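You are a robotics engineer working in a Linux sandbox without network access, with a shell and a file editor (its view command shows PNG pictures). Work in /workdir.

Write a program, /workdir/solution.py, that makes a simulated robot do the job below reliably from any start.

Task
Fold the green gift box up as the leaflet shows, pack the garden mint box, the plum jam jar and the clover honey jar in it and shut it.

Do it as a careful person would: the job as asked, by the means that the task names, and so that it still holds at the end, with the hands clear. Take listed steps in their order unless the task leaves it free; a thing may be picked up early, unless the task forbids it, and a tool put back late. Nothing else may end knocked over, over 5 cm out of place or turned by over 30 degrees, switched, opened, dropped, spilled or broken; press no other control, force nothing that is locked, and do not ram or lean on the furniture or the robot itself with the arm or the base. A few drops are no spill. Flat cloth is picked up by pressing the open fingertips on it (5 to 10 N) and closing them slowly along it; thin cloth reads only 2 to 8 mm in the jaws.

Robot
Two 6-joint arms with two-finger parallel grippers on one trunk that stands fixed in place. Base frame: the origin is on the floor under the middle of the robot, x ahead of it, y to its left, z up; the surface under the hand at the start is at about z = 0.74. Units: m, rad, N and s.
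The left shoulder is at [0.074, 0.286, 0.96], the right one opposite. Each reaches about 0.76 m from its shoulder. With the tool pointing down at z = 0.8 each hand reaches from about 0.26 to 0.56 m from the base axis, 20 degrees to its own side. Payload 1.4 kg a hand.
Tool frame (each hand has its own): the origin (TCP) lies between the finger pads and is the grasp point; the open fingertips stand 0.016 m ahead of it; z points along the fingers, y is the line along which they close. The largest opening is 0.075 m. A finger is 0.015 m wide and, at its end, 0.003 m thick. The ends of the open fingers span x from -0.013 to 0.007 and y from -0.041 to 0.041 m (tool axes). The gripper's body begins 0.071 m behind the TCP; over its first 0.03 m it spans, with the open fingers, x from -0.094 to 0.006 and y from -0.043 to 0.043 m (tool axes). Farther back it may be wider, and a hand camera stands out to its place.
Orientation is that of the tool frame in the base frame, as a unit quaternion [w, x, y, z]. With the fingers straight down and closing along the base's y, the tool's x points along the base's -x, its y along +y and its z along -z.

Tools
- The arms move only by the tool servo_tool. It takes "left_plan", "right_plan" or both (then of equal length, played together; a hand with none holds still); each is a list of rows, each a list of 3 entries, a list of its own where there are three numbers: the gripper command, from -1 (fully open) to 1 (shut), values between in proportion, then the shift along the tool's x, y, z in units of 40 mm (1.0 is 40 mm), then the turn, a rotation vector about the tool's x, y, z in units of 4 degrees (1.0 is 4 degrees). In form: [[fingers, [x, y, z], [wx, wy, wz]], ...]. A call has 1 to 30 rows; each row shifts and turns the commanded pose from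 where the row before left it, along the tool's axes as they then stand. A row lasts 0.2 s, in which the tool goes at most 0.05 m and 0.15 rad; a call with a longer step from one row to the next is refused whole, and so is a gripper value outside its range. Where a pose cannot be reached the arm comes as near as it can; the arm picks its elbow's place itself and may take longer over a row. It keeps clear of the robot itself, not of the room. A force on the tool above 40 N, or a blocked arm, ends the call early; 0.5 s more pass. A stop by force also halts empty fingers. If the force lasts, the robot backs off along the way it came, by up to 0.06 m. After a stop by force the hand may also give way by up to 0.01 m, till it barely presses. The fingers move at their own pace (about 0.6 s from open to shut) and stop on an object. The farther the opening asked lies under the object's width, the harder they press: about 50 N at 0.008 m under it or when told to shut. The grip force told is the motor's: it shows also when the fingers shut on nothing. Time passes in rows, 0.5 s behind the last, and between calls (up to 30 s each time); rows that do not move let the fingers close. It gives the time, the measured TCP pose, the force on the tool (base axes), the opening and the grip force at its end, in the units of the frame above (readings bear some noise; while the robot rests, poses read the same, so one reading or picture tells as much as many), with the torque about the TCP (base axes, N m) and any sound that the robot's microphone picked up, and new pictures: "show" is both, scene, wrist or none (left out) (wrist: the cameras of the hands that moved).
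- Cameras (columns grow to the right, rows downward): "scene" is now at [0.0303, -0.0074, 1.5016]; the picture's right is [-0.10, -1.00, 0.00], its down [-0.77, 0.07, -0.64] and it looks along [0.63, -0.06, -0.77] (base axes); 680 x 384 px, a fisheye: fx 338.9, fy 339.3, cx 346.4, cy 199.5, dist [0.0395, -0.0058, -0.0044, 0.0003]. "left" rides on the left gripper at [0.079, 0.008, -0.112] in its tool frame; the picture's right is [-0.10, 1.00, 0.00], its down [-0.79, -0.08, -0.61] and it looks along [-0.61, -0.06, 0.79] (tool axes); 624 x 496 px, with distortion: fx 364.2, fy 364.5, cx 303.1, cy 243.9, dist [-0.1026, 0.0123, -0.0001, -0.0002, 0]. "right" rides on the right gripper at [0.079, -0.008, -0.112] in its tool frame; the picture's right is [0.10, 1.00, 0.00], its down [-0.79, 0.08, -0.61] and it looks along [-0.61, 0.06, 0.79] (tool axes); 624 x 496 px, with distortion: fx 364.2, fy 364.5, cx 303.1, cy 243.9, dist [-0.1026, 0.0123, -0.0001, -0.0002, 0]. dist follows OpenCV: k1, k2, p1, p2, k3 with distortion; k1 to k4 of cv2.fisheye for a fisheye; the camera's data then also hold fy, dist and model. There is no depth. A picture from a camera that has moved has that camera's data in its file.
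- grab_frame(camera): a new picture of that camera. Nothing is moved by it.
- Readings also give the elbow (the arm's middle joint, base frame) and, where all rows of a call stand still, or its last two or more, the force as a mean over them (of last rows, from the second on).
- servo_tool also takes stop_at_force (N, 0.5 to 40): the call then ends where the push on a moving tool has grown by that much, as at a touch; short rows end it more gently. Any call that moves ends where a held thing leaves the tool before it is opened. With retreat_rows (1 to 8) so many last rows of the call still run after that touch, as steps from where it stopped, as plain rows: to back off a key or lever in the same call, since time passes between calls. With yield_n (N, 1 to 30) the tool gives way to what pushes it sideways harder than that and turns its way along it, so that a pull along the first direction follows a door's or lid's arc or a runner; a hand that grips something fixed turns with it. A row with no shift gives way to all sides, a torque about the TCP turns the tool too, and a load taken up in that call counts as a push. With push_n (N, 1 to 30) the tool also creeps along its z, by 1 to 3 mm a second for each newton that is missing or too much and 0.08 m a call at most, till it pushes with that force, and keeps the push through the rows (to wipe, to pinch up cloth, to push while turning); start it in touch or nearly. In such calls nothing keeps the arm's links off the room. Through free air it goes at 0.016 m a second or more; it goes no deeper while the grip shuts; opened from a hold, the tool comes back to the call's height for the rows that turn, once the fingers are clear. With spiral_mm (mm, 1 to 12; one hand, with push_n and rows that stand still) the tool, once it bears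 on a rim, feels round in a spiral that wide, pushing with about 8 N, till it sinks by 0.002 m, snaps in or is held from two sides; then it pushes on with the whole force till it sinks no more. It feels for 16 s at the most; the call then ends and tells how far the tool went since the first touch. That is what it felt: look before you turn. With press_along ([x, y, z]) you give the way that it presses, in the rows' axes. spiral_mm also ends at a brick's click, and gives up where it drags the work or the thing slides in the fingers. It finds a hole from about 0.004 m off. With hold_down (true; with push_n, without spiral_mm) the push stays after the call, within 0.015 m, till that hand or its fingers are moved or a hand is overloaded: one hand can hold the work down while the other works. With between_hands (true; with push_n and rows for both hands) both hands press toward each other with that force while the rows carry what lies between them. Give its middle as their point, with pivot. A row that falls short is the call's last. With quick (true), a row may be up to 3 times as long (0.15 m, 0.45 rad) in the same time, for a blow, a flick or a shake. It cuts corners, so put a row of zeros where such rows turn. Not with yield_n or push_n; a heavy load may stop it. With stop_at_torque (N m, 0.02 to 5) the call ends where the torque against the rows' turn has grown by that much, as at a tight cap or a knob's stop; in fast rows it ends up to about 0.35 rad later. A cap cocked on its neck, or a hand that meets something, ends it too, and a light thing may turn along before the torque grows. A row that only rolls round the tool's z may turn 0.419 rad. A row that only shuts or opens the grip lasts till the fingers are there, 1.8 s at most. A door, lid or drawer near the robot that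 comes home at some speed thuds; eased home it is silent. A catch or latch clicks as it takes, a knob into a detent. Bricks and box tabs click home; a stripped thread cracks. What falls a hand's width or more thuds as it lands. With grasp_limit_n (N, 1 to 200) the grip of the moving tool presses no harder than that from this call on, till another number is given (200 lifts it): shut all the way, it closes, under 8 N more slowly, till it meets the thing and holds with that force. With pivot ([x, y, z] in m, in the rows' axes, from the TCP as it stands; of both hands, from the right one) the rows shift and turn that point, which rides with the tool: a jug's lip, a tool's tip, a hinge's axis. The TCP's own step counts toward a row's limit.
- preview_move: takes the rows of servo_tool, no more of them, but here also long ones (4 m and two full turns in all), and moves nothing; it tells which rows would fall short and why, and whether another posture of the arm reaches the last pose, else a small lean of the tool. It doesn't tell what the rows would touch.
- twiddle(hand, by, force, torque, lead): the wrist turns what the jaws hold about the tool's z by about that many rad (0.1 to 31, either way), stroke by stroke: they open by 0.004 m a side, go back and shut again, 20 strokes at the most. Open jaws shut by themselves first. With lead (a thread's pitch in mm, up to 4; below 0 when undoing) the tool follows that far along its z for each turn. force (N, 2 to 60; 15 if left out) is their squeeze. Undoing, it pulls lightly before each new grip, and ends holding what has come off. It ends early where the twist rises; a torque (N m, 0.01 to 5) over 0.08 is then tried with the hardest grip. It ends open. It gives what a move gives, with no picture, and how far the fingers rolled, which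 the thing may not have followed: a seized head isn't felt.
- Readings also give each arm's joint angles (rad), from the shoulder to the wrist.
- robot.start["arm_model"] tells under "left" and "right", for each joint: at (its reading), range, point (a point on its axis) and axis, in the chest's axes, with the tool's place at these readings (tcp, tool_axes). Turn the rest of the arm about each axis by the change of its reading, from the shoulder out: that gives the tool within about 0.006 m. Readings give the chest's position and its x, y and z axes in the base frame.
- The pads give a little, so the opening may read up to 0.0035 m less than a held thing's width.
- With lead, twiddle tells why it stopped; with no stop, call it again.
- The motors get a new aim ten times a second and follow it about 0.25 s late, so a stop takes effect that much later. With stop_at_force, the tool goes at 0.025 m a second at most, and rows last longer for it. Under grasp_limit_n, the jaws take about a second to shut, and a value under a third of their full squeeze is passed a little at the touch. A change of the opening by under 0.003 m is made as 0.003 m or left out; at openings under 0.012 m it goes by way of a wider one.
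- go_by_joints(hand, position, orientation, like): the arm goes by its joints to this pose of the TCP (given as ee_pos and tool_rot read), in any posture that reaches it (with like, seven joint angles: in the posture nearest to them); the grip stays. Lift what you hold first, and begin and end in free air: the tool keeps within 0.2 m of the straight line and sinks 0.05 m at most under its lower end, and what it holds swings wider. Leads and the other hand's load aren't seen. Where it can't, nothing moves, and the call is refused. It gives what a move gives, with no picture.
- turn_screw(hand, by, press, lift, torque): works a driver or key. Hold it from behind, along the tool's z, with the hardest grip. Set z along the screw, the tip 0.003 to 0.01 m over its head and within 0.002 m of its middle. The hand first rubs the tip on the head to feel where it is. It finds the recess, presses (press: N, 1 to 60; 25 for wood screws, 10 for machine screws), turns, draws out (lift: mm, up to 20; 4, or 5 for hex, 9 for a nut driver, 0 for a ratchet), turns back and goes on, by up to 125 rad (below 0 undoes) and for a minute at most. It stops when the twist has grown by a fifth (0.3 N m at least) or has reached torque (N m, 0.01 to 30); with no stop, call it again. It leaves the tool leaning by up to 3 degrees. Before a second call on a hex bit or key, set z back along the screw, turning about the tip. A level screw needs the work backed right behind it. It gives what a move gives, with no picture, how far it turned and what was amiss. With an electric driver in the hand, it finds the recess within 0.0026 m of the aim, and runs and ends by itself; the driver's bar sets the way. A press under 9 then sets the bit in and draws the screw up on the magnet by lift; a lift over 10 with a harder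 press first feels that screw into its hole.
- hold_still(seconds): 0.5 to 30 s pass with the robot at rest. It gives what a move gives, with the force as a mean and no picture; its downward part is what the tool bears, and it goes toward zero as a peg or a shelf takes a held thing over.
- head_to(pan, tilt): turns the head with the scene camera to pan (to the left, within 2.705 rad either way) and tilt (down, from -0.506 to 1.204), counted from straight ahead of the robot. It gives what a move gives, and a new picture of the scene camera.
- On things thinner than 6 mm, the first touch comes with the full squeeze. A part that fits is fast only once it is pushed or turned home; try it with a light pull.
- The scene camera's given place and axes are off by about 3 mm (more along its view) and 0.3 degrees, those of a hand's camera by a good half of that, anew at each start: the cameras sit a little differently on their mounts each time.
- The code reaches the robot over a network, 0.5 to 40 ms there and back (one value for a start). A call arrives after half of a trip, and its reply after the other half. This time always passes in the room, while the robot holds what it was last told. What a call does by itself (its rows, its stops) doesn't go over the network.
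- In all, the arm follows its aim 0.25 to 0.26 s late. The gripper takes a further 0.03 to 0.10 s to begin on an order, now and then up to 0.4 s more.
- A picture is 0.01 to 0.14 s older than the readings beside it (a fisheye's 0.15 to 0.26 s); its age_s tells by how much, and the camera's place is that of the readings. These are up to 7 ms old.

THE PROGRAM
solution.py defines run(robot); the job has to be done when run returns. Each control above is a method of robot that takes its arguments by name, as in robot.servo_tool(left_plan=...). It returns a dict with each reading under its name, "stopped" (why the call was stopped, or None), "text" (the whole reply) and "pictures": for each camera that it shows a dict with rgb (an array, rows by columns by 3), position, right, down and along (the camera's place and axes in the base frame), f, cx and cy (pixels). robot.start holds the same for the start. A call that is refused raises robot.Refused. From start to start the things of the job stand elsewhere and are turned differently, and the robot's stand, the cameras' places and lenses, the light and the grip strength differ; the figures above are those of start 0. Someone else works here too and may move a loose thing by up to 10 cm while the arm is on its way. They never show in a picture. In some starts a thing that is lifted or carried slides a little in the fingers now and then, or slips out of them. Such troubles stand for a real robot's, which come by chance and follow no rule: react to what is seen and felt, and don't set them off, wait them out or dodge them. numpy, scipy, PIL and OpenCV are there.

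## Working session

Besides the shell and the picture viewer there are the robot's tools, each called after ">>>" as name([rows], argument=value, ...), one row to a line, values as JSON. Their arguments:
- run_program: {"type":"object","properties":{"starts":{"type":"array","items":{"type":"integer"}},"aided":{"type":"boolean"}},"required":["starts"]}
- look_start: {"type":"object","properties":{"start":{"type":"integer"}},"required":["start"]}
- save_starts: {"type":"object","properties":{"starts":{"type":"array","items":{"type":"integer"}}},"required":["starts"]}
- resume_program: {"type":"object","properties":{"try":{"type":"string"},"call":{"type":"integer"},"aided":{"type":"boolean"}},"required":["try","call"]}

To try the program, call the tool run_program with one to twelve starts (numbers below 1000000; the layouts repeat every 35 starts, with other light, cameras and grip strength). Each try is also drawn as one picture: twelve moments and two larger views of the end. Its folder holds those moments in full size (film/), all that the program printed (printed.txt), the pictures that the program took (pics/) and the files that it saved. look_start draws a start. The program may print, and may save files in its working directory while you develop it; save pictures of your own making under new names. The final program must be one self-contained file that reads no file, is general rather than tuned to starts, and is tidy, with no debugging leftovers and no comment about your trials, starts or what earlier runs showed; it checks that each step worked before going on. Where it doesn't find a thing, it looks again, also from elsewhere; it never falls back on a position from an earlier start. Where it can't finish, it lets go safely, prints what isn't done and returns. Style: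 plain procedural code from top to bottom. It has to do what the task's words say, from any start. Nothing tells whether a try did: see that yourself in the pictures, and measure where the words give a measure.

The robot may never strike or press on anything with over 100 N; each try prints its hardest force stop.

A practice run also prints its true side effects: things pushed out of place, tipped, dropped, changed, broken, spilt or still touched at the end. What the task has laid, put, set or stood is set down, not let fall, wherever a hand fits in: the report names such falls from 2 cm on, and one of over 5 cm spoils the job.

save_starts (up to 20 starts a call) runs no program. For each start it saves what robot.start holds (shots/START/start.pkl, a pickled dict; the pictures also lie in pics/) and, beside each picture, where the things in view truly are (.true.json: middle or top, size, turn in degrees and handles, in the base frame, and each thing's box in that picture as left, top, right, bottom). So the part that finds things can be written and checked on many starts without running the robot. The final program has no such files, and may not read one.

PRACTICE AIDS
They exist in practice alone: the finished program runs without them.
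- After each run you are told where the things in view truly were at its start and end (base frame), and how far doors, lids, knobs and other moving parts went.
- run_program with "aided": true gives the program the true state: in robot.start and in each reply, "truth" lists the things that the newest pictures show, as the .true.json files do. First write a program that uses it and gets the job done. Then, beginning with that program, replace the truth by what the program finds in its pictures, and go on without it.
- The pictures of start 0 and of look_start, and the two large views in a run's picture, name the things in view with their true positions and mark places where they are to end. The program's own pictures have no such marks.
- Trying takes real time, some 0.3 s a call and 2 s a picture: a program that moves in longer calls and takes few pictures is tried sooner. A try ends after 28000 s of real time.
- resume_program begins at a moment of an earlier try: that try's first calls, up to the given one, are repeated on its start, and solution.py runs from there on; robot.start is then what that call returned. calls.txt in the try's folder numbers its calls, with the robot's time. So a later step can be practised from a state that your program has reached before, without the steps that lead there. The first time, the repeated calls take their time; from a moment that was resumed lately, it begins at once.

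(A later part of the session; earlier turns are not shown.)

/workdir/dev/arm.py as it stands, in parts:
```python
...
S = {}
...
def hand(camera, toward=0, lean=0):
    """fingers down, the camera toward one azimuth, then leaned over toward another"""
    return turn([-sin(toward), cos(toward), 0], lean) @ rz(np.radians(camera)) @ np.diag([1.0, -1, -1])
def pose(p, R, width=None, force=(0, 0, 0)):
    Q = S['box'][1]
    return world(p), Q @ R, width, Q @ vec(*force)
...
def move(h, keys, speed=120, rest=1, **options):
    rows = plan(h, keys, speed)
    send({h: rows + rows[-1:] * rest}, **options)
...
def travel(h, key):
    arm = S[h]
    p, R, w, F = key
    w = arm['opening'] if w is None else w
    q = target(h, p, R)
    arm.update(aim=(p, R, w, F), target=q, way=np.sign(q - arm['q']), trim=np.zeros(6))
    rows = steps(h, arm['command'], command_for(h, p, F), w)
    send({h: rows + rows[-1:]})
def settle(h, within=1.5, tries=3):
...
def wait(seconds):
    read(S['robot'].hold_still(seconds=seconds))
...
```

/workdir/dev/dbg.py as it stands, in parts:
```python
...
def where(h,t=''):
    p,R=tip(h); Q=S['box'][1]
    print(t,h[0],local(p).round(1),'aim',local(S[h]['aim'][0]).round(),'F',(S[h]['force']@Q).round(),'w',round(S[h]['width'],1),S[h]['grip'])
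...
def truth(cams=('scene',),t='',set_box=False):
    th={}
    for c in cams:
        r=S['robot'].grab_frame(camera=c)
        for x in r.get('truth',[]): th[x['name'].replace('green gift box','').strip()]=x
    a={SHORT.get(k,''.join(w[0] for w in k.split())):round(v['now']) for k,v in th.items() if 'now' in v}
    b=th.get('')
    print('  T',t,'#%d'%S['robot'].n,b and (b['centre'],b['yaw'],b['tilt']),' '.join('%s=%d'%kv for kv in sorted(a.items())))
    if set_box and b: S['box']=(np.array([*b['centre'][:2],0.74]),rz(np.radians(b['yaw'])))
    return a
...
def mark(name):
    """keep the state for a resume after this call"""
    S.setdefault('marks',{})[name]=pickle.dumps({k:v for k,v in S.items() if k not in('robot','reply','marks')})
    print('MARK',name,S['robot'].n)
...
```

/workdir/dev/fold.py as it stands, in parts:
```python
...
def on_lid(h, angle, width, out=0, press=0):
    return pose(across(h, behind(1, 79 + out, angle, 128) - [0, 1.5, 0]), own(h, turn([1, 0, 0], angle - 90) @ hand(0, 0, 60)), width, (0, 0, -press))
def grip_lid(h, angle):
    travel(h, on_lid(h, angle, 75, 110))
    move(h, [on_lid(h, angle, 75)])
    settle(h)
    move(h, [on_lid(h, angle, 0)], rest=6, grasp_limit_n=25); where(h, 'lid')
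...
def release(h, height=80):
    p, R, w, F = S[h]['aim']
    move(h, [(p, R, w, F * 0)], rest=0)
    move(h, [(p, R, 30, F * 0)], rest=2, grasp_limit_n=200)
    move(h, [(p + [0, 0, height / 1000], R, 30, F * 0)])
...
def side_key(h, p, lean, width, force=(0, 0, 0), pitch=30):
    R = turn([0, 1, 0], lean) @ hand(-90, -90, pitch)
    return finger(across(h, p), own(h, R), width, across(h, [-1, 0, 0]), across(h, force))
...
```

```bash
cd /workdir/dev; cat > e24.py <<'E'
def main(robot):
    h='left'
    p,R,w,F=S[h]['aim']; F=F*0.95
    move(h,[(p,R,0,F*0.3)],rest=6,grasp_limit_n=8); where(h,'hold'); truth(('scene',))
    release('right'); truth(('scene',))
    travel('right',pose((230,-20,150),hand(0,0,40),75))
    grip_lid('right',84); truth()
    for a in (90,94,98):
        move('right',[on_lid('right',a,0,press=3)]); settle('right'); where('right')
        if truth().get('B',0)>=90: break
    mark('b')
    for g,w in ((5,0),(200,14),(40,0),(3,0)):
        move(h,[(p,R,w,F)],rest=6,grasp_limit_n=g); where(h,'squeeze'); a=truth(('scene',h))
    wait(5); truth()
    mark('r')
    move(h,[side_key(h,(86,20,25),0,18,pitch=48)],rest=4,grasp_limit_n=200); where(h,'up'); truth(('scene',))
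    move('right',[on_lid('right',80,0)]); truth()
    move(h,[side_key(h,(75,20,25),0,40,pitch=48)],rest=4); where(h,'open'); truth(('scene',h))
E
sed -i "s/round(v\['now'\]) for/round(v['now'],DEC) for/; s/'%s=%d'%kv/'%s=%g'%kv/; s/^SHORT=/DEC=1\nSHORT=/" dbg.py; ./mk e24.py 040 r
```

```text
sim time 30
main:471 l.plate/left front ear 9
main:480 l.plate/left front ear 9
resume 040_start5 263
```

>>> resume_program(try="040_start5", call=263, aided=true)

```text
start 5: the program ran to its end; ended at 399 s after 50 calls; force stops 0; side effects: gift box lid is still touched; gift box right dust is still touched; gift box left inner is still touched; picture: runs/046_start5/film.png
truly, at the start (base frame, m): green gift box middle [0.359, 0.138, 0.741], turned -82.0 degrees; garden mint box middle [0.359, -0.195, 0.758], turned 62.0 degrees; green gift box inside top [0.363, 0.138, 0.743], turned -82.0 degrees; plum jam jar middle [0.505, -0.274, 0.764], turned 62.0 degrees; clover honey jar middle [0.432, -0.234, 0.764], turned 62.0 degrees; green gift box front wall middle [0.27, 0.125, 0.741], turned to 0.0 degrees (shut 90.0, open 0.0); green gift box right front ear middle [0.288, 0.005, 0.741], turned to -0.0 degrees (shut 90.0, open 0.0); green gift box right outer wall middle [0.378, 0.009, 0.741], turned to -0.0 degrees (shut 90.0, open 0.0); green gift box right wall top middle [0.383, -0.026, 0.741], turned to 0.0 degrees (shut 90.0, open 0.0); green gift box back wall middle [0.449, 0.151, 0.741], turned to -0.0 degrees (shut 90.0, open 0.0); preserves tray middle [0.43, -0.233, 0.745], turned 62.0 degrees; green gift box right back ear middle [0.465, 0.03, 0.741], turned to 0.0 degrees (shut 90.0, open 0.0); green gift box right inner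 wall middle [0.388, -0.06, 0.741], turned to 0.0 degrees (shut 90.0, open 0.0); green gift box left front ear middle [0.253, 0.245, 0.741], turned to -0.0 degrees (shut 90.0, open 0.0); green gift box left outer wall middle [0.34, 0.266, 0.741], turned to -0.0 degrees (shut 90.0, open 0.0); green gift box left back ear middle [0.43, 0.27, 0.741], turned to 0.0 degrees (shut 90.0, open 0.0)
truly, at the end (base frame, m): green gift box middle [0.429, 0.173, 0.757], turned -88.0 degrees; garden mint box middle [0.359, -0.195, 0.758], turned 62.0 degrees; green gift box inside top [0.432, 0.173, 0.758], turned -88.0 degrees; clover honey jar middle [0.432, -0.234, 0.764], turned 62.0 degrees; green gift box left inner wall middle [0.424, 0.255, 0.792], turned to 98.4 degrees (shut 90.0, open 0.0); green gift box right lid wing middle [0.506, 0.071, 0.885], turned to -1.4 degrees (shut 90.0, open 0.0); green gift box left outer wall middle [0.424, 0.273, 0.783], turned to 88.5 degrees (shut 90.0, open 0.0); green gift box left wall top middle [0.422, 0.273, 0.817], turned to 55.1 degrees (shut 90.0, open 0.0); green gift box left front ear middle [0.388, 0.269, 0.782], turned to 89.3 degrees (shut 90.0, open 0.0); green gift box right back ear middle [0.494, 0.055, 0.796], turned to -0.7 degrees (shut 90.0, open 0.0); green gift box lid middle [0.502, 0.181, 0.879], turned to -3.6 degrees (shut 90.0, open 0.0); green gift box back wall middle [0.49, 0.176, 0.791], turned to 81.5 degrees (shut 90.0, open 0.0); green gift box front wall middle [0.365, 0.173, 0.784], turned to 83.9 degrees (shut 90.0, open 0.0); green gift box left lid wing middle [0.492, 0.29, 0.875], turned to 18.2 degrees (shut 90.0, open 0.0); green gift box tuck flap middle [0.515, 0.186, 0.963], turned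 to 0.1 degrees (shut 90.0, open 0.0); green gift box right outer wall middle [0.432, 0.043, 0.763], turned to 0.3 degrees (shut 90.0, open 0.0)
truly, parts that move: green gift box front wall turns from 90 (shut) to 0 (open) degrees: 0 at the start, 0 to 91.4 on the way, 83.9 at the end; green gift box right front ear turns from 90 (shut) to 0 (open) degrees: -0 at the start, -0 to 84.1 on the way, 84.1 at the end; green gift box right outer wall turns from 90 (shut) to 0 (open) degrees: -0 at the start, -0 to 0.5 on the way, 0.3 at the end; green gift box right wall top turns from 90 (shut) to 0 (open) degrees: 0 at the start, -0.4 to 0 on the way, -0.4 at the end; green gift box back wall turns from 90 (shut) to 0 (open) degrees: -0 at the start, -0 to 91.3 on the way, 81.5 at the end; green gift box right back ear turns from 90 (shut) to 0 (open) degrees: 0 at the start, -0.7 to 0 on the way, -0.7 at the end; green gift box right inner wall turns from 90 (shut) to 0 (open) degrees: 0 at the start, 0 to 21.6 on the way, 21.6 at the end; green gift box left front ear turns from 90 (shut) to 0 (open) degrees: -0 at the start, -0 to 90 on the way, 89.3 at the end
```

```bash
cd /workdir/dev; ./pr 046
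```

```text
== /workdir/runs/046_start5
hold l [-94.1 26.1 21.4] aim [-94. 28. 24.] F [-1. -4. 10.] w 10.0 6.5
 T #2 ([0.418, 0.164, 0.741], -88.0, 0) B=84 F=91.4 lbe=89.6 lfe=89.6.4 liw=109.2 llw=17.7 low=89.9 lwt=69.4.7 rfe=84.1 riw=21.6.5.4
 T #6 ([0.418, 0.164, 0.741], -88.0, 0) B=84 F=91.3 lbe=89.6 lfe=89.6.4 liw=110.7 llw=17.7 low=90 lwt=69.3 rfe=84.1 rlw=-5.9.5
lid r [79.9 71. 125.5] aim [79. 72. 129.] F [1. -3. -0.] w 39.0 0.1
 T #14 ([0.419, 0.164, 0.741], -88.0, 0) B=83.9 lbe=89.6 lfe=89.6.4 liw=111.2 llw=17.7 low=90 lwt=68.8.7 rlw=-5.9.1
 r [83.2 59.6 118.1] aim [79. 59. 129.] F [1. 1. -6.] w 2.6 28.0
 T #19 ([0.419, 0.163, 0.745], -88.0, 2) B=88.1 F=91.3 lbe=89.6 lfe=89.6 lid=1 liw=111.3 llw=17.7 low=90 lwt=68.7.7.4
 r [84.4 49.1 121.3] aim [79. 50. 129.] F [-0. 3. -5.] w 2.4 27.2
 T #24 ([0.416, 0.161, 0.747], -90.0, 3) B=89.5 F=91.3 lbe=89.6 lfe=89.6 lid=2.8 liw=111.4 llw=17.7 low=90 lwt=68.5.7 rlw=-1.6
 r [85. 41.2 119.3] aim [79. 41. 128.] F [3. 3. -4.] w 2.4 27.5
 T #29 ([0.414, 0.161, 0.747], -91.0, 3) B=90.1 F=91.3 lbe=89.6 lfe=89.6 lid=6.5 liw=110.5 llw=16.9 low=90 lwt=69.5.7 rlw=-2.4
MARK b 29
squeeze l [-95. 18. 13.4] aim [-94. 28. 24.] F [-3. -4. 31.] w 10.2 8.4
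 T #32 ([0.414, 0.161, 0.747], -91.0, 3) B=90.4 F=91.3 lbe=89.6 lfe=89.6 lid=6.2 liw=110.1 llw=16.9 low=90 lwt=69.9.7 rlw=-2.3
squeeze l [-96.1 19.2 13.4] aim [-94. 28. 24.] F [-1. -4. 29.] w 14.4 0.8
 T #35 ([0.413, 0.162, 0.748], -92.0, 4) B=91.2 lbe=89.5 lfe=89.6 lid=5.6 liw=107.4 llw=16.4 low=89.7 lwt=71.6.7 rfe=84.1 rlw=-2.9
squeeze l [-95. 20.6 14.7] aim [-94. 28. 24.] F [-5. -5. 30.] w 9.6 34.3
 T #38 ([0.414, 0.162, 0.748], -92.0, 4) B=91.2 lbe=90 lfe=90 lid=5.8 liw=108.3 llw=16.4 low=90.4 lwt=71.8.7 rfe=84.1 rlw=-2.6
squeeze l [-95.1 19.7 14.2] aim [-94. 28. 24.] F [-6. -4. 28.] w 9.6 33.3
 T #41 ([0.414, 0.162, 0.748], -92.0, 4) B=91.2 lbe=90 lfe=90 lid=5.9 liw=108.3 llw=16.4 low=90.4 lwt=71.8.7 rfe=84.1 rlw=-2.5
 T #43 ([0.414, 0.162, 0.748], -91.0, 4) B=91.2 lbe=90 lfe=90 lid=5.9 liw=108.3 llw=16.4 low=90.4 lwt=71.8.7 rfe=84.1 rlw=-2.3
MARK r 43
up l [-98.5 13.9 20.5] aim [-95. 25. 30.] F [-2. -1. -2.] w 16.8 1.8
 T #45 ([0.407, 0.17, 0.751], -90.0, 4) B=91.3 F=85.2 lbe=89.7 lfe=89.7 lid=2.2 liw=106.6 llw=17.3 low=90.1 lwt=67.4.7 rlw=-3
 T #47 ([0.428, 0.17, 0.756], -84.0, 5) B=82.3 F=84.4 lbe=89.5 lfe=89.5 lid=-4.6 liw=111.4 llw=18.2 low=89.8 lwt=62.8.7 rlw=2.4.1
open l [-92.7 25.3 30.6] aim [-95. 25. 30.] F [1. 2. -1.] w 39.6 0.1
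 T #50 ([0.429, 0.173, 0.757], -88.0, 4) B=81.5 F=83.9 lbe=89.2 lfe=89.3 lid=-3.6 liw=98.4 llw=18.2 low=88.5 lwt=55.1.7 rlw=-1.4.1
```

```bash
cd /workdir/dev; cat pr; cat > e24.py <<'E'
def main(robot):
    h='left'
    p,R,w,F=S[h]['aim']; F=F*0.9
    move(h,[(p,R,0,F*0.3)],rest=6,grasp_limit_n=8); where(h,'hold'); truth(('scene',))
    release('right'); truth(('scene',),set_box=True)
    move(h,[(p,R,13,F*0.0)],rest=3,grasp_limit_n=200)
    for lean,w in ((-6,17),(-12,23),(-18,28)):
        move(h,[side_key(h,(90,24,23),lean,w,pitch=50)],speed=30); where(h,'lean'); truth(('scene',))
        for f in (15,33):
            move(h,[side_key(h,(90,24,19),lean,w,(0,0,-f),pitch=50)],speed=30,rest=2); where(h,'press'); truth(('scene',))
    truth((h,))
    mark('r')
    move(h,[side_key(h,(86,20,25),0,18,pitch=48)],rest=4,grasp_limit_n=200); where(h,'up'); truth(('scene',))
    move(h,[side_key(h,(75,20,25),0,40,pitch=48)],rest=4); where(h,'open'); truth(('scene',h))
E
./mk e24.py 040 r
```

```text
#!/bin/sh
for d in $(ls -d /workdir/runs/$1*); do echo "== $d"; grep -v '^\.\.\.\.' $d/out.txt | sed -E 's/ [A-Za-z]+=-?0\b//g; s/  */ /g; s/\[ /[/g; s/ \]/]/g' | cut -c1-${W:-220}; done
sim time 28
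main:471 l.plate/left front ear 9
main:473 l.plate/left front ear 9
main:475 hands 21
main:477 hands 21
resume 040_start5 263
```

```bash
cd /workdir/dev; sed -i 's#s/ \[A-Za-z\]+=-?0\\b//g#s/ [A-Za-z]+=-?0(\\.[0-9])?\\b//g#' pr; cat pr
```

```text
#!/bin/sh
for d in $(ls -d /workdir/runs/$1*); do echo "== $d"; grep -v '^\.\.\.\.' $d/out.txt | sed -E 's/ [A-Za-z]+=-?0(\.[0-9])?\b//g; s/  */ /g; s/\[ /[/g; s/ \]/]/g' | cut -c1-${W:-220}; done
```

>>> resume_program(try="040_start5", call=263, aided=true)

```text
start 5: the program ran to its end; ended at 379 s after 31 calls; force stops 0; side effects: gift box left side is still touched; gift box left inner is still touched; picture: runs/047_start5/film.png
truly, at the start (base frame, m): green gift box middle [0.359, 0.138, 0.741], turned -82.0 degrees; garden mint box middle [0.359, -0.195, 0.758], turned 62.0 degrees; green gift box inside top [0.363, 0.138, 0.743], turned -82.0 degrees; plum jam jar middle [0.505, -0.274, 0.764], turned 62.0 degrees; clover honey jar middle [0.432, -0.234, 0.764], turned 62.0 degrees; green gift box front wall middle [0.27, 0.125, 0.741], turned to 0.0 degrees (shut 90.0, open 0.0); green gift box right front ear middle [0.288, 0.005, 0.741], turned to -0.0 degrees (shut 90.0, open 0.0); green gift box right outer wall middle [0.378, 0.009, 0.741], turned to -0.0 degrees (shut 90.0, open 0.0); green gift box right wall top middle [0.383, -0.026, 0.741], turned to 0.0 degrees (shut 90.0, open 0.0); green gift box back wall middle [0.449, 0.151, 0.741], turned to -0.0 degrees (shut 90.0, open 0.0); preserves tray middle [0.43, -0.233, 0.745], turned 62.0 degrees; green gift box right back ear middle [0.465, 0.03, 0.741], turned to 0.0 degrees (shut 90.0, open 0.0); green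 gift box right inner wall middle [0.388, -0.06, 0.741], turned to 0.0 degrees (shut 90.0, open 0.0); green gift box left front ear middle [0.253, 0.245, 0.741], turned to -0.0 degrees (shut 90.0, open 0.0); green gift box left outer wall middle [0.34, 0.266, 0.741], turned to -0.0 degrees (shut 90.0, open 0.0); green gift box left back ear middle [0.43, 0.27, 0.741], turned to 0.0 degrees (shut 90.0, open 0.0)
truly, at the end (base frame, m): green gift box middle [0.415, 0.178, 0.742], turned -89.0 degrees; garden mint box middle [0.359, -0.195, 0.758], turned 62.0 degrees; green gift box inside top [0.419, 0.178, 0.743], turned -89.0 degrees; clover honey jar middle [0.432, -0.234, 0.764], turned 62.0 degrees; green gift box left inner wall middle [0.414, 0.255, 0.785], turned to 94.1 degrees (shut 90.0, open 0.0); green gift box left outer wall middle [0.414, 0.277, 0.774], turned to 87.5 degrees (shut 90.0, open 0.0); green gift box left back ear middle [0.451, 0.273, 0.776], turned to 89.1 degrees (shut 90.0, open 0.0); green gift box left wall top middle [0.414, 0.276, 0.808], turned to 51.6 degrees (shut 90.0, open 0.0); green gift box left front ear middle [0.378, 0.273, 0.775], turned to 89.1 degrees (shut 90.0, open 0.0); green gift box back wall middle [0.478, 0.179, 0.773], turned to 82.6 degrees (shut 90.0, open 0.0); green gift box left lid wing middle [0.481, 0.287, 0.863], turned to 17.7 degrees (shut 90.0, open 0.0); green gift box right front ear middle [0.38, 0.08, 0.774], turned to 84.0 degrees (shut 90.0, open 0.0); green gift box front wall middle [0.353, 0.177, 0.773], turned to 83.9 degrees (shut 90.0, open 0.0); green gift box lid middle [0.49, 0.178, 0.861], turned to -0.3 degrees (shut 90.0, open 0.0); green gift box right lid wing middle [0.494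, 0.068, 0.861], turned to -5.9 degrees (shut 90.0, open 0.0); green gift box right outer wall middle [0.417, 0.048, 0.742], turned to 0.6 degrees (shut 90.0, open 0.0)
truly, parts that move: green gift box front wall turns from 90 (shut) to 0 (open) degrees: 0 at the start, 0 to 91.4 on the way, 83.9 at the end; green gift box right front ear turns from 90 (shut) to 0 (open) degrees: -0 at the start, -0 to 84.1 on the way, 84 at the end; green gift box right outer wall turns from 90 (shut) to 0 (open) degrees: -0 at the start, -0 to 1.3 on the way, 0.6 at the end; green gift box right wall top turns from 90 (shut) to 0 (open) degrees: 0 at the start, -0.4 to 0 on the way, -0.4 at the end; green gift box back wall turns from 90 (shut) to 0 (open) degrees: -0 at the start, -0 to 84.1 on the way, 82.6 at the end; green gift box right back ear turns from 90 (shut) to 0 (open) degrees: 0 at the start, -0.7 to 0 on the way, -0.7 at the end; green gift box right inner wall turns from 90 (shut) to 0 (open) degrees: 0 at the start, 0 to 21.6 on the way, 21.6 at the end; green gift box left front ear turns from 90 (shut) to 0 (open) degrees: -0 at the start, -0 to 89.9 on the way, 89.1 at the end
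```

```bash
cd /workdir/dev; ./pr 047
```

```text
== /workdir/runs/047_start5
hold l [-94.9 26.5 21.6] aim [-94. 28. 24.] F [-1. -3. 9.] w 9.4 4.7
 T #2 ([0.418, 0.164, 0.741], -88.0, 0) B=84 F=91.4 lbe=89.6 lfe=89.6 liw=110.7 llw=17.7 low=90 lwt=69.2 rfe=84.1 riw=21.6
 T #6 ([0.418, 0.164, 0.741], -88.0, 0) B=84 F=91.3 lbe=89.6 lfe=89.6 liw=110.9 llw=17.7 low=90 lwt=69.1 rfe=84.1 rlw=-5.9
lean l [-96.3 27.7 27.3] aim [-98. 28. 29.] F [-0. 0. -2.] w 15.8 0.2
 T #9 ([0.419, 0.167, 0.744], -88.0, 1) B=83.2 F=90.2 lbe=89.5 lfe=89.6 liw=110.7 llw=17.7 low=89.8 lwt=64.2 rfe=84.1 rlw=-5.9 row=1.3
press l [-98.4 23.6 19.6] aim [-98. 28. 25.] F [0. -4. 17.] w 15.8 1.0
 T #11 ([0.418, 0.166, 0.741], -87.0, 0) B=82.9 F=85.5 lbe=89.5 lfe=89.5 liw=107.1 llw=17.7 low=89.8 lwt=69.8 rfe=84.1 rlw=-5.9
press l [-98.8 17.8 14.] aim [-98. 28. 25.] F [-1. -4. 28.] w 16.0 1.8
 T #13 ([0.418, 0.166, 0.741], -87.0, 0) B=82.9 F=85.3 lbe=89.5 lfe=89.5 liw=106.6 llw=17.7 low=89.8 lwt=70.3 rfe=84.1 rlw=-5.9
lean l [-100. 24. 21.8] aim [-100. 28. 31.] F [-0. -0. -2.] w 22.2 0.6
 T #15 ([0.418, 0.167, 0.742], -87.0, 0) B=82.9 F=85.1 lbe=89.5 lfe=89.5 liw=109.5 llw=17.7 low=89.7 lwt=65.8 rfe=84.1 rlw=-5.9
press l [-99.9 22.9 19.3] aim [-100. 28. 27.] F [0. -4. 16.] w 22.4 1.4
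 T #17 ([0.417, 0.167, 0.741], -87.0, 0) B=82.8 F=84.8 lbe=89.5 lfe=89.5 liw=105.6 llw=17.7 low=89.6 lwt=70.2 rfe=84.1 rlw=-5.9
press l [-101.3 17.7 14.6] aim [-100. 28. 27.] F [-0. -3. 25.] w 22.4 2.6
 T #19 ([0.417, 0.167, 0.741], -87.0, 0) B=82.8 F=84.8 lbe=89.5 lfe=89.5 liw=105.1 llw=17.7 low=89.6 lwt=70.6 rfe=84.1 rlw=-5.9
lean l [-102.5 21.9 23.] aim [-102. 28. 32.] F [-0. 0. -2.] w 26.2 1.7
 T #21 ([0.415, 0.168, 0.742], -87.0, 0) B=82.5 F=84.5 lbe=89.6 lfe=89.6 liw=114.1 llw=17.7 low=90 lwt=62.6 rfe=84 rlw=-5.9
press l [-103.7 20.2 19.] aim [-102. 28. 28.] F [-0. -2. 12.] w 26.8 2.7
 T #23 ([0.415, 0.169, 0.741], -87.0, 0) B=82.5 F=84.3 lbe=89.9 lfe=89.9 liw=110.3 llw=17.7 low=90.3 lwt=66.2 rfe=84 rlw=-5.9
press l [-105.3 16. 15.1] aim [-102. 28. 28.] F [1. -2. 25.] w 27.0 3.6
 T #25 ([0.415, 0.169, 0.741], -87.0, 0) B=82.8 F=84.3 lbe=89.8 lfe=89.8 liw=107.2 llw=17.7 low=90.2 lwt=69.3 rfe=84 rlw=-5.9
 T #26 ([0.415, 0.169, 0.741], -87.0, 0) B=82.8 F=84.3 lbe=89.8 lfe=89.8 liw=107.2 llw=17.7 low=90.2 lwt=69.3 rfe=84 rlw=-5.9
MARK r 26
up l [-97.2 19.5 26.6] aim [-95. 25. 30.] F [0. 1. -2.] w 18.4 0.9
 T #28 ([0.413, 0.17, 0.746], -88.0, 2) B=82.7 F=84 lbe=89.4 lfe=89.5 liw=108.3 llw=17.7 low=89.5 lwt=61.3 rfe=84 rlw=-5.9
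open l [-94.9 23.7 30.4] aim [-95. 25. 30.] F [-1. 0. -0.] w 40.4 0.6
 T #31 ([0.415, 0.178, 0.742], -89.0, 0) B=82.6 F=83.9 lbe=89.1 lfe=89.1 liw=94.1 llw=17.7 low=87.5 lwt=51.6 rfe=84 rlw=-5.9
```

```bash
cd /workdir/dev; ls ../runs/005_start5/pics | grep png | tr '\n' ' '; ls ../runs/038_start5/pics | grep left.png | tr '\n' ' '; python3 sh.py 005_start5 left 4 0.6
```

```text
000_left.png 000_right.png 000_scene.png 004_scene.png 006_left.png 009_left.png 011_left.png 013_left.png 016_left.png 018_left.png 020_left.png 023_left.png 025_left.png 027_left.png 030_left.png 032_left.png 034_left.png 037_left.png 039_left.png 041_left.png 044_left.png 046_left.png 048_left.png 051_left.png 053_left.png 056_left.png 058_left.png 060_left.png 063_left.png 065_left.png 067_left.png 070_left.png 072_left.png 075_left.png 079_right.png 081_right.png 083_right.png 086_right.png 088_right.png 090_right.png 093_right.png 095_right.png 097_right.png 100_right.png 102_right.png 104_right.png 107_right.png 109_right.png 111_right.png 114_right.png 116_right.png 118_right.png 121_right.png 123_right.png 125_right.png 128_right.png 130_right.png 132_right.png 135_right.png 137_right.png 140_right.png 142_right.png 144_right.png 147_right.png 220_left.png 223_left.png 226_left.png 234_left.png 238_left.png 250_left.png 257_left.png 
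```

View /workdir/dev/t.jpg

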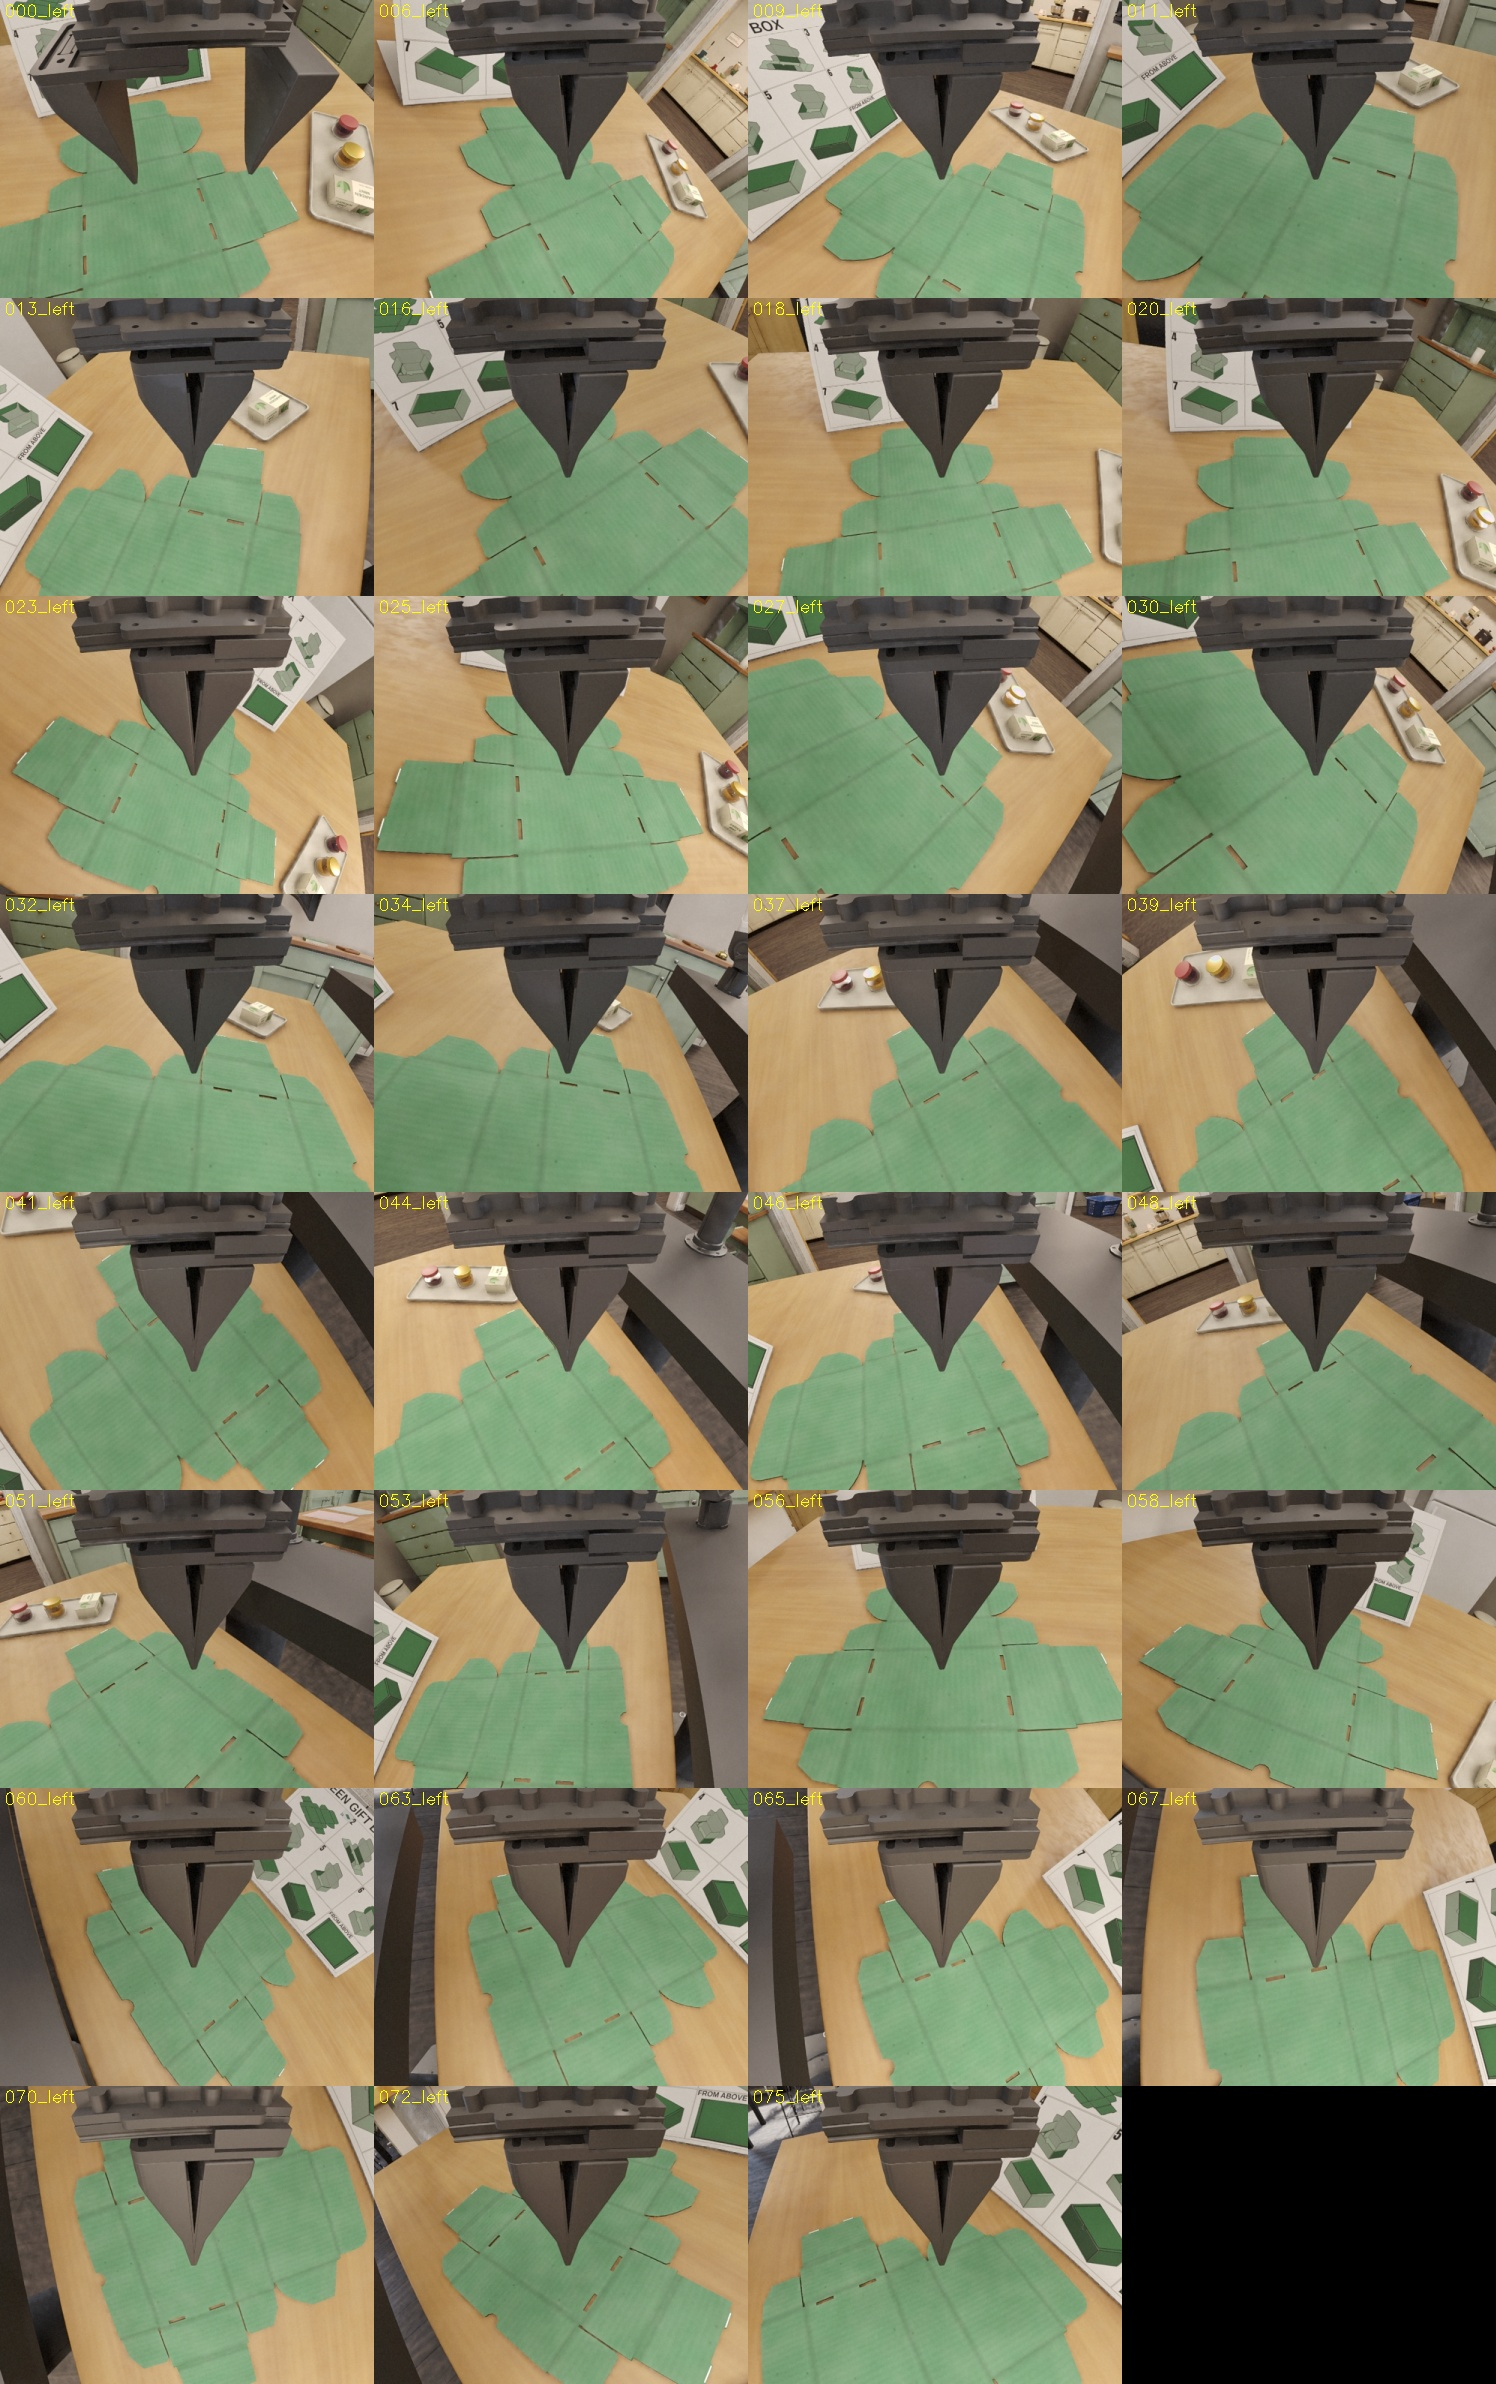

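```bash
cd /workdir/dev; python3 - <<'E'
import cv2,numpy as np
def crop(run,n,cam,x,y,w=110,h=110):
    im=cv2.imread('/workdir/runs/%s/pics/%03d_%s.png'%(run,n,cam))[::-1,::-1]
    x=int(min(max(0,x-w/2),624-w)); y=int(min(max(0,y-h/2),496-h))
    return cv2.resize((255*(im[y:y+h,x:x+w]/255.)**0.8).astype(np.uint8),None,fx=4,fy=4,interpolation=cv2.INTER_CUBIC)
r='005_start5'
ims=[crop(r,72,'left',(720-374)/.6,(2345-2086)/.6),crop(r,27,'left',(790-748)/.6,(850-596)/.6),crop(r,67,'left',(1295-1122)/.6,(1975-1788)/.6),crop(r,25,'left',(392-374)/.6,(800-596)/.6),
crop(r,63,'left',(590-374)/.6,(2025-1788)/.6),crop(r,25,'left',(520-374)/.6,(805-596)/.6),crop(r,56,'left',(780-748)/.6,(1685-1490)/.6),crop(r,58,'left',(1432-1122)/.6,(1745-1490)/.6)]
cv2.imwrite('t.jpg',np.vstack([np.hstack(ims[:4]),np.hstack(ims[4:])]))
E
```

```text
(no output)
```

View /workdir/dev/t.jpg

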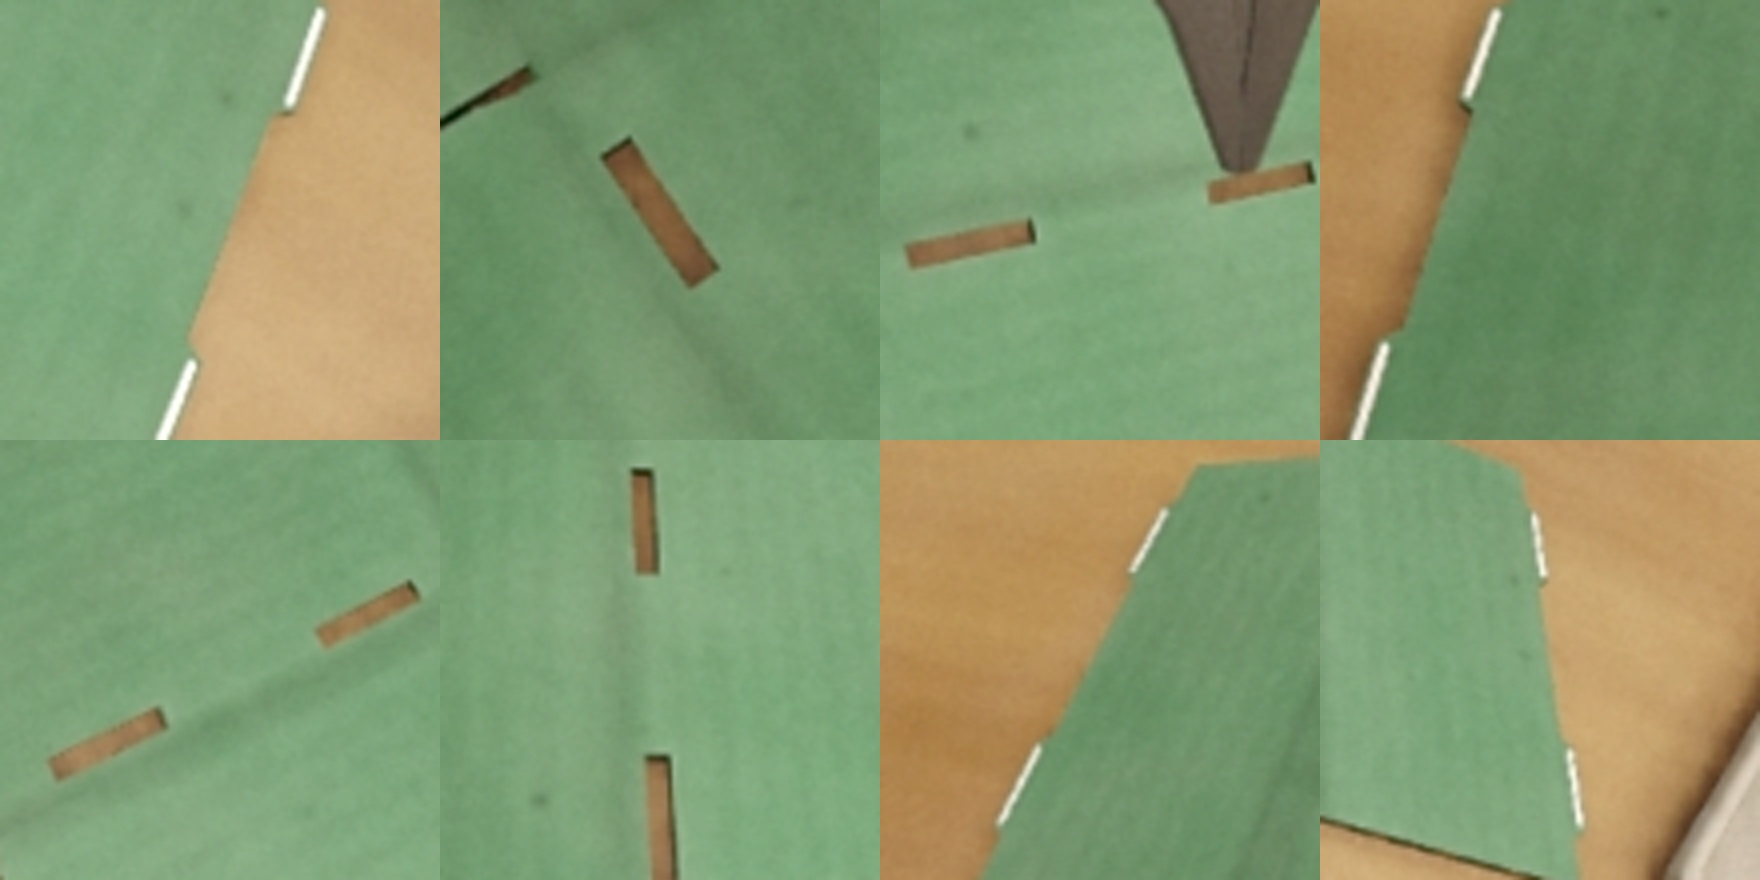

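```bash
cd /workdir/dev; cat > e24.py <<'E'
def main(robot):
    h='left'
    p,R,w,F=S[h]['aim']; F=F*0.9
    move(h,[(p,R,0,F*0.3)],rest=6,grasp_limit_n=8); where(h,'hold'); truth(('scene',))
    release('right'); truth(('scene',),set_box=True)
    move(h,[(p,R,13,F*0.0)],rest=3,grasp_limit_n=200)
    for w in (22,32):
        move(h,[side_key(h,(101-w,24,24),0,w,pitch=50)],speed=30); where(h,'open'); truth(('scene',))
        for f in (15,25,37):
            move(h,[side_key(h,(101-w,24,19),0,w,(0,0,-f),pitch=50)],speed=30,rest=2); where(h,'press'); truth(('scene',))
    truth((h,))
    mark('r')
    for w in (26,20,15,11):
        move(h,[side_key(h,(101-w,24,19),0,w,(0,0,-25),pitch=50)],speed=30,rest=2); where(h,'close'); truth(('scene',))
    move(h,[side_key(h,(86,20,25),0,18,pitch=48)],rest=4,grasp_limit_n=200); where(h,'up'); truth(('scene',))
    move(h,[side_key(h,(75,20,25),0,40,pitch=48)],rest=4); where(h,'open'); truth(('scene',h))
E
./mk e24.py 040 r
```

```text
sim time 29
main:471 l.plate/left front ear 9
main:473 l.plate/left front ear 9
main:477 l.plate/left front ear 9
main:481 l.plate/left front ear 9
resume 040_start5 263
```

>>> resume_program(try="040_start5", call=263, aided=true)

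```text
start 5: the program ran to its end; ended at 382 s after 38 calls; force stops 0; side effects: none; picture: runs/048_start5/film.png
truly, at the start (base frame, m): green gift box middle [0.359, 0.138, 0.741], turned -82.0 degrees; garden mint box middle [0.359, -0.195, 0.758], turned 62.0 degrees; green gift box inside top [0.363, 0.138, 0.743], turned -82.0 degrees; plum jam jar middle [0.505, -0.274, 0.764], turned 62.0 degrees; clover honey jar middle [0.432, -0.234, 0.764], turned 62.0 degrees; green gift box front wall middle [0.27, 0.125, 0.741], turned to 0.0 degrees (shut 90.0, open 0.0); green gift box right front ear middle [0.288, 0.005, 0.741], turned to -0.0 degrees (shut 90.0, open 0.0); green gift box right outer wall middle [0.378, 0.009, 0.741], turned to -0.0 degrees (shut 90.0, open 0.0); green gift box right wall top middle [0.383, -0.026, 0.741], turned to 0.0 degrees (shut 90.0, open 0.0); green gift box back wall middle [0.449, 0.151, 0.741], turned to -0.0 degrees (shut 90.0, open 0.0); preserves tray middle [0.43, -0.233, 0.745], turned 62.0 degrees; green gift box right back ear middle [0.465, 0.03, 0.741], turned to 0.0 degrees (shut 90.0, open 0.0); green gift box right inner wall middle [0.388, -0.06, 0.741], turned to 0.0 degrees (shut 90.0, open 0.0); green gift box left front ear middle [0.253, 0.245, 0.741], turned to -0.0 degrees (shut 90.0, open 0.0); green gift box left outer wall middle [0.34, 0.266, 0.741], turned to -0.0 degrees (shut 90.0, open 0.0); green gift box left back ear middle [0.43, 0.27, 0.741], turned to 0.0 degrees (shut 90.0, open 0.0)
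truly, at the end (base frame, m): green gift box middle [0.412, 0.164, 0.741], turned -88.0 degrees; garden mint box middle [0.359, -0.195, 0.758], turned 62.0 degrees; green gift box inside top [0.416, 0.164, 0.743], turned -88.0 degrees; clover honey jar middle [0.432, -0.234, 0.764], turned 62.0 degrees; green gift box left inner wall middle [0.409, 0.255, 0.776], turned to 109.2 degrees (shut 90.0, open 0.0); green gift box left outer wall middle [0.409, 0.262, 0.773], turned to 89.8 degrees (shut 90.0, open 0.0); green gift box left back ear middle [0.445, 0.26, 0.774], turned to 89.5 degrees (shut 90.0, open 0.0); green gift box left wall top middle [0.409, 0.259, 0.806], turned to 69.5 degrees (shut 90.0, open 0.0); green gift box left front ear middle [0.373, 0.258, 0.774], turned to 89.5 degrees (shut 90.0, open 0.0); green gift box left lid wing middle [0.474, 0.275, 0.863], turned to 17.7 degrees (shut 90.0, open 0.0); green gift box back wall middle [0.475, 0.166, 0.773], turned to 83.8 degrees (shut 90.0, open 0.0); green gift box right front ear middle [0.38, 0.065, 0.774], turned to 84.0 degrees (shut 90.0, open 0.0); green gift box front wall middle [0.35, 0.162, 0.773], turned to 84.0 degrees (shut 90.0, open 0.0); green gift box right lid wing middle [0.491, 0.056, 0.862], turned to -5.9 degrees (shut 90.0, open 0.0); green gift box lid middle [0.485, 0.167, 0.861], turned to -0.3 degrees (shut 90.0, open 0.0); green gift box right outer wall middle [0.417, 0.034, 0.742], turned to 0.6 degrees (shut 90.0, open 0.0)
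truly, parts that move: green gift box front wall turns from 90 (shut) to 0 (open) degrees: 0 at the start, 0 to 91.4 on the way, 84 at the end; green gift box right front ear turns from 90 (shut) to 0 (open) degrees: -0 at the start, -0 to 84.1 on the way, 84 at the end; green gift box right outer wall turns from 90 (shut) to 0 (open) degrees: -0 at the start, -0 to 0.8 on the way, 0.6 at the end; green gift box right wall top turns from 90 (shut) to 0 (open) degrees: 0 at the start, -0.4 to 0 on the way, -0.4 at the end; green gift box back wall turns from 90 (shut) to 0 (open) degrees: -0 at the start, -0 to 84.4 on the way, 83.8 at the end; green gift box right back ear turns from 90 (shut) to 0 (open) degrees: 0 at the start, -0.7 to 0 on the way, -0.7 at the end; green gift box right inner wall turns from 90 (shut) to 0 (open) degrees: 0 at the start, 0 to 21.6 on the way, 21.6 at the end; green gift box left front ear turns from 90 (shut) to 0 (open) degrees: -0 at the start, -0 to 91.5 on the way, 89.5 at the end
```

```bash
cd /workdir/dev; ./pr 048
```

```text
== /workdir/runs/048_start5
hold l [-94.2 26. 21.5] aim [-94. 28. 24.] F [-1. -3. 9.] w 9.4 4.7
 T #2 ([0.418, 0.164, 0.741], -88.0, 0) B=84 F=91.4 lbe=89.6 lfe=89.6 liw=110.8 llw=17.7 low=90 lwt=69.1 rfe=84.1 riw=21.6
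 T #6 ([0.418, 0.164, 0.741], -88.0, 0) B=84 F=91.3 lbe=89.6 lfe=89.6 liw=111.1 llw=17.7 low=90 lwt=68.9 rfe=84.1 rlw=-5.9
open l [-90.2 25.9 26.7] aim [-90. 28. 29.] F [-1. -1. -3.] w 21.6 0.9
 T #9 ([0.418, 0.166, 0.743], -87.0, 1) B=83.2 F=85.2 lbe=89.4 lfe=89.4 liw=103.7 llw=17.7 low=89.1 lwt=61.5 rfe=84 rlw=-5.9
press l [-92.2 22.7 18.2] aim [-90. 28. 24.] F [0. -4. 16.] w 21.6 0.3
 T #11 ([0.417, 0.165, 0.743], -87.0, 1) B=83.2 F=84.9 lbe=89.3 lfe=89.4 liw=88.2 llw=17.7 low=89 lwt=79.1 rfe=84 rlw=-5.9
press l [-91.5 22.3 17.9] aim [-90. 28. 24.] F [1. -2. 19.] w 21.6 0.0
 T #13 ([0.417, 0.165, 0.743], -87.0, 1) B=83.2 F=84.9 lbe=89.3 lfe=89.4 liw=86 llw=17.7 low=89 lwt=81.2 rfe=84 rlw=-5.9
press l [-93.3 16.3 11.2] aim [-90. 28. 24.] F [1. -4. 31.] w 21.4 0.1
 T #15 ([0.417, 0.165, 0.742], -88.0, 0) B=83.4 F=84.8 lbe=89.3 lfe=89.4 liw=83.2 llw=17.7 low=88.9 lwt=83.8 rfe=84 rlw=-5.9
open l [-84.9 21.4 23.] aim [-85. 28. 29.] F [-1. -1. -2.] w 30.0 0.2
 T #17 ([0.414, 0.163, 0.742], -88.0, 0) B=83.4 F=84.3 lbe=89.3 lfe=89.3 liw=93.5 llw=17.7 low=88.4 lwt=64.7 rfe=84 rlw=-5.9
press l [-85.7 22.1 17.7] aim [-85. 28. 24.] F [-0. -5. 17.] w 32.8 0.3
 T #19 ([0.416, 0.163, 0.742], -88.0, 0) B=83.7 F=84.2 lbe=89.3 lfe=89.3 liw=71.2 llw=17.7 low=88.7 lwt=85.8 rfe=84 rlw=-5.9
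press l [-85.5 21.2 17.2] aim [-85. 28. 24.] F [1. -0. 16.] w 32.8 0.0
 T #21 ([0.416, 0.163, 0.742], -88.0, 0) B=83.8 F=84.2 lbe=89.3 lfe=89.3 liw=69.4 llw=17.7 low=88.7 lwt=87.2 rfe=84 rlw=-5.9
press l [-85.9 15. 10.8] aim [-85. 28. 24.] F [1. -1. 25.] w 32.8 0.1
 T #23 ([0.416, 0.163, 0.742], -88.0, 0) B=84.1 F=84.2 lbe=89.3 lfe=89.3 liw=66.4 llw=17.7 low=88.8 lwt=90.3 rfe=84 rlw=-5.9
 T #24 ([0.416, 0.163, 0.742], -88.0, 0) B=84.1 F=84.2 lbe=89.3 lfe=89.3 liw=66.4 llw=17.7 low=88.8 lwt=90.3 rfe=84 rlw=-5.9
MARK r 24
close l [-88.9 21.2 16.8] aim [-88. 28. 24.] F [1. -2. 21.] w 24.8 3.9
 T #26 ([0.415, 0.163, 0.741], -88.0, 0) B=84.4 F=84.4 lbe=91.5 lfe=91.5 liw=72.5 llw=17.7 low=89.9 lwt=90.2 rfe=84 rlw=-5.9
close l [-90.2 20.6 16.5] aim [-91. 28. 24.] F [0. -2. 22.] w 22.4 22.0
 T #28 ([0.415, 0.163, 0.742], -88.0, 0) B=84.2 F=84.2 lbe=89.4 lfe=89.4 liw=76.3 llw=17.7 low=89 lwt=88.4 rfe=84 rlw=-5.9
close l [-91. 21.5 18.3] aim [-93. 28. 24.] F [0. -2. 24.] w 19.2 31.2
 T #30 ([0.415, 0.163, 0.742], -88.0, 1) B=84.1 F=84.1 lbe=89.4 lfe=89.4 liw=85.2 llw=17.7 low=89 lwt=82.4 rfe=84 rlw=-5.9
close l [-91.9 21.3 18.5] aim [-96. 28. 24.] F [-1. -3. 25.] w 17.0 45.3
 T #32 ([0.415, 0.163, 0.742], -88.0, 1) B=84.1 F=84.1 lbe=89.4 lfe=89.4 liw=92.3 llw=17.7 low=89.1 lwt=77.7 rfe=84 rlw=-5.9
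LEFT THE TOOL stopped in row 3 (left hand): 
up l [-91.7 26.5 30.8] aim [-95. 25. 30.] F [-0. -0. -2.] w 18.4 0.0
 T #35 ([0.412, 0.164, 0.741], -88.0, 0) B=83.8 F=84 lbe=89.5 lfe=89.5 liw=109.2 llw=17.7 low=89.8 lwt=69.5 rfe=84 rlw=-5.9
open l [-95.7 23.8 29.4] aim [-95. 25. 30.] F [0. 2. -1.] w 40.2 0.1
 T #38 ([0.412, 0.164, 0.741], -88.0, 0) B=83.8 F=84 lbe=89.5 lfe=89.5 liw=109.2 llw=17.7 low=89.8 lwt=69.5 rfe=84 rlw=-5.9
```

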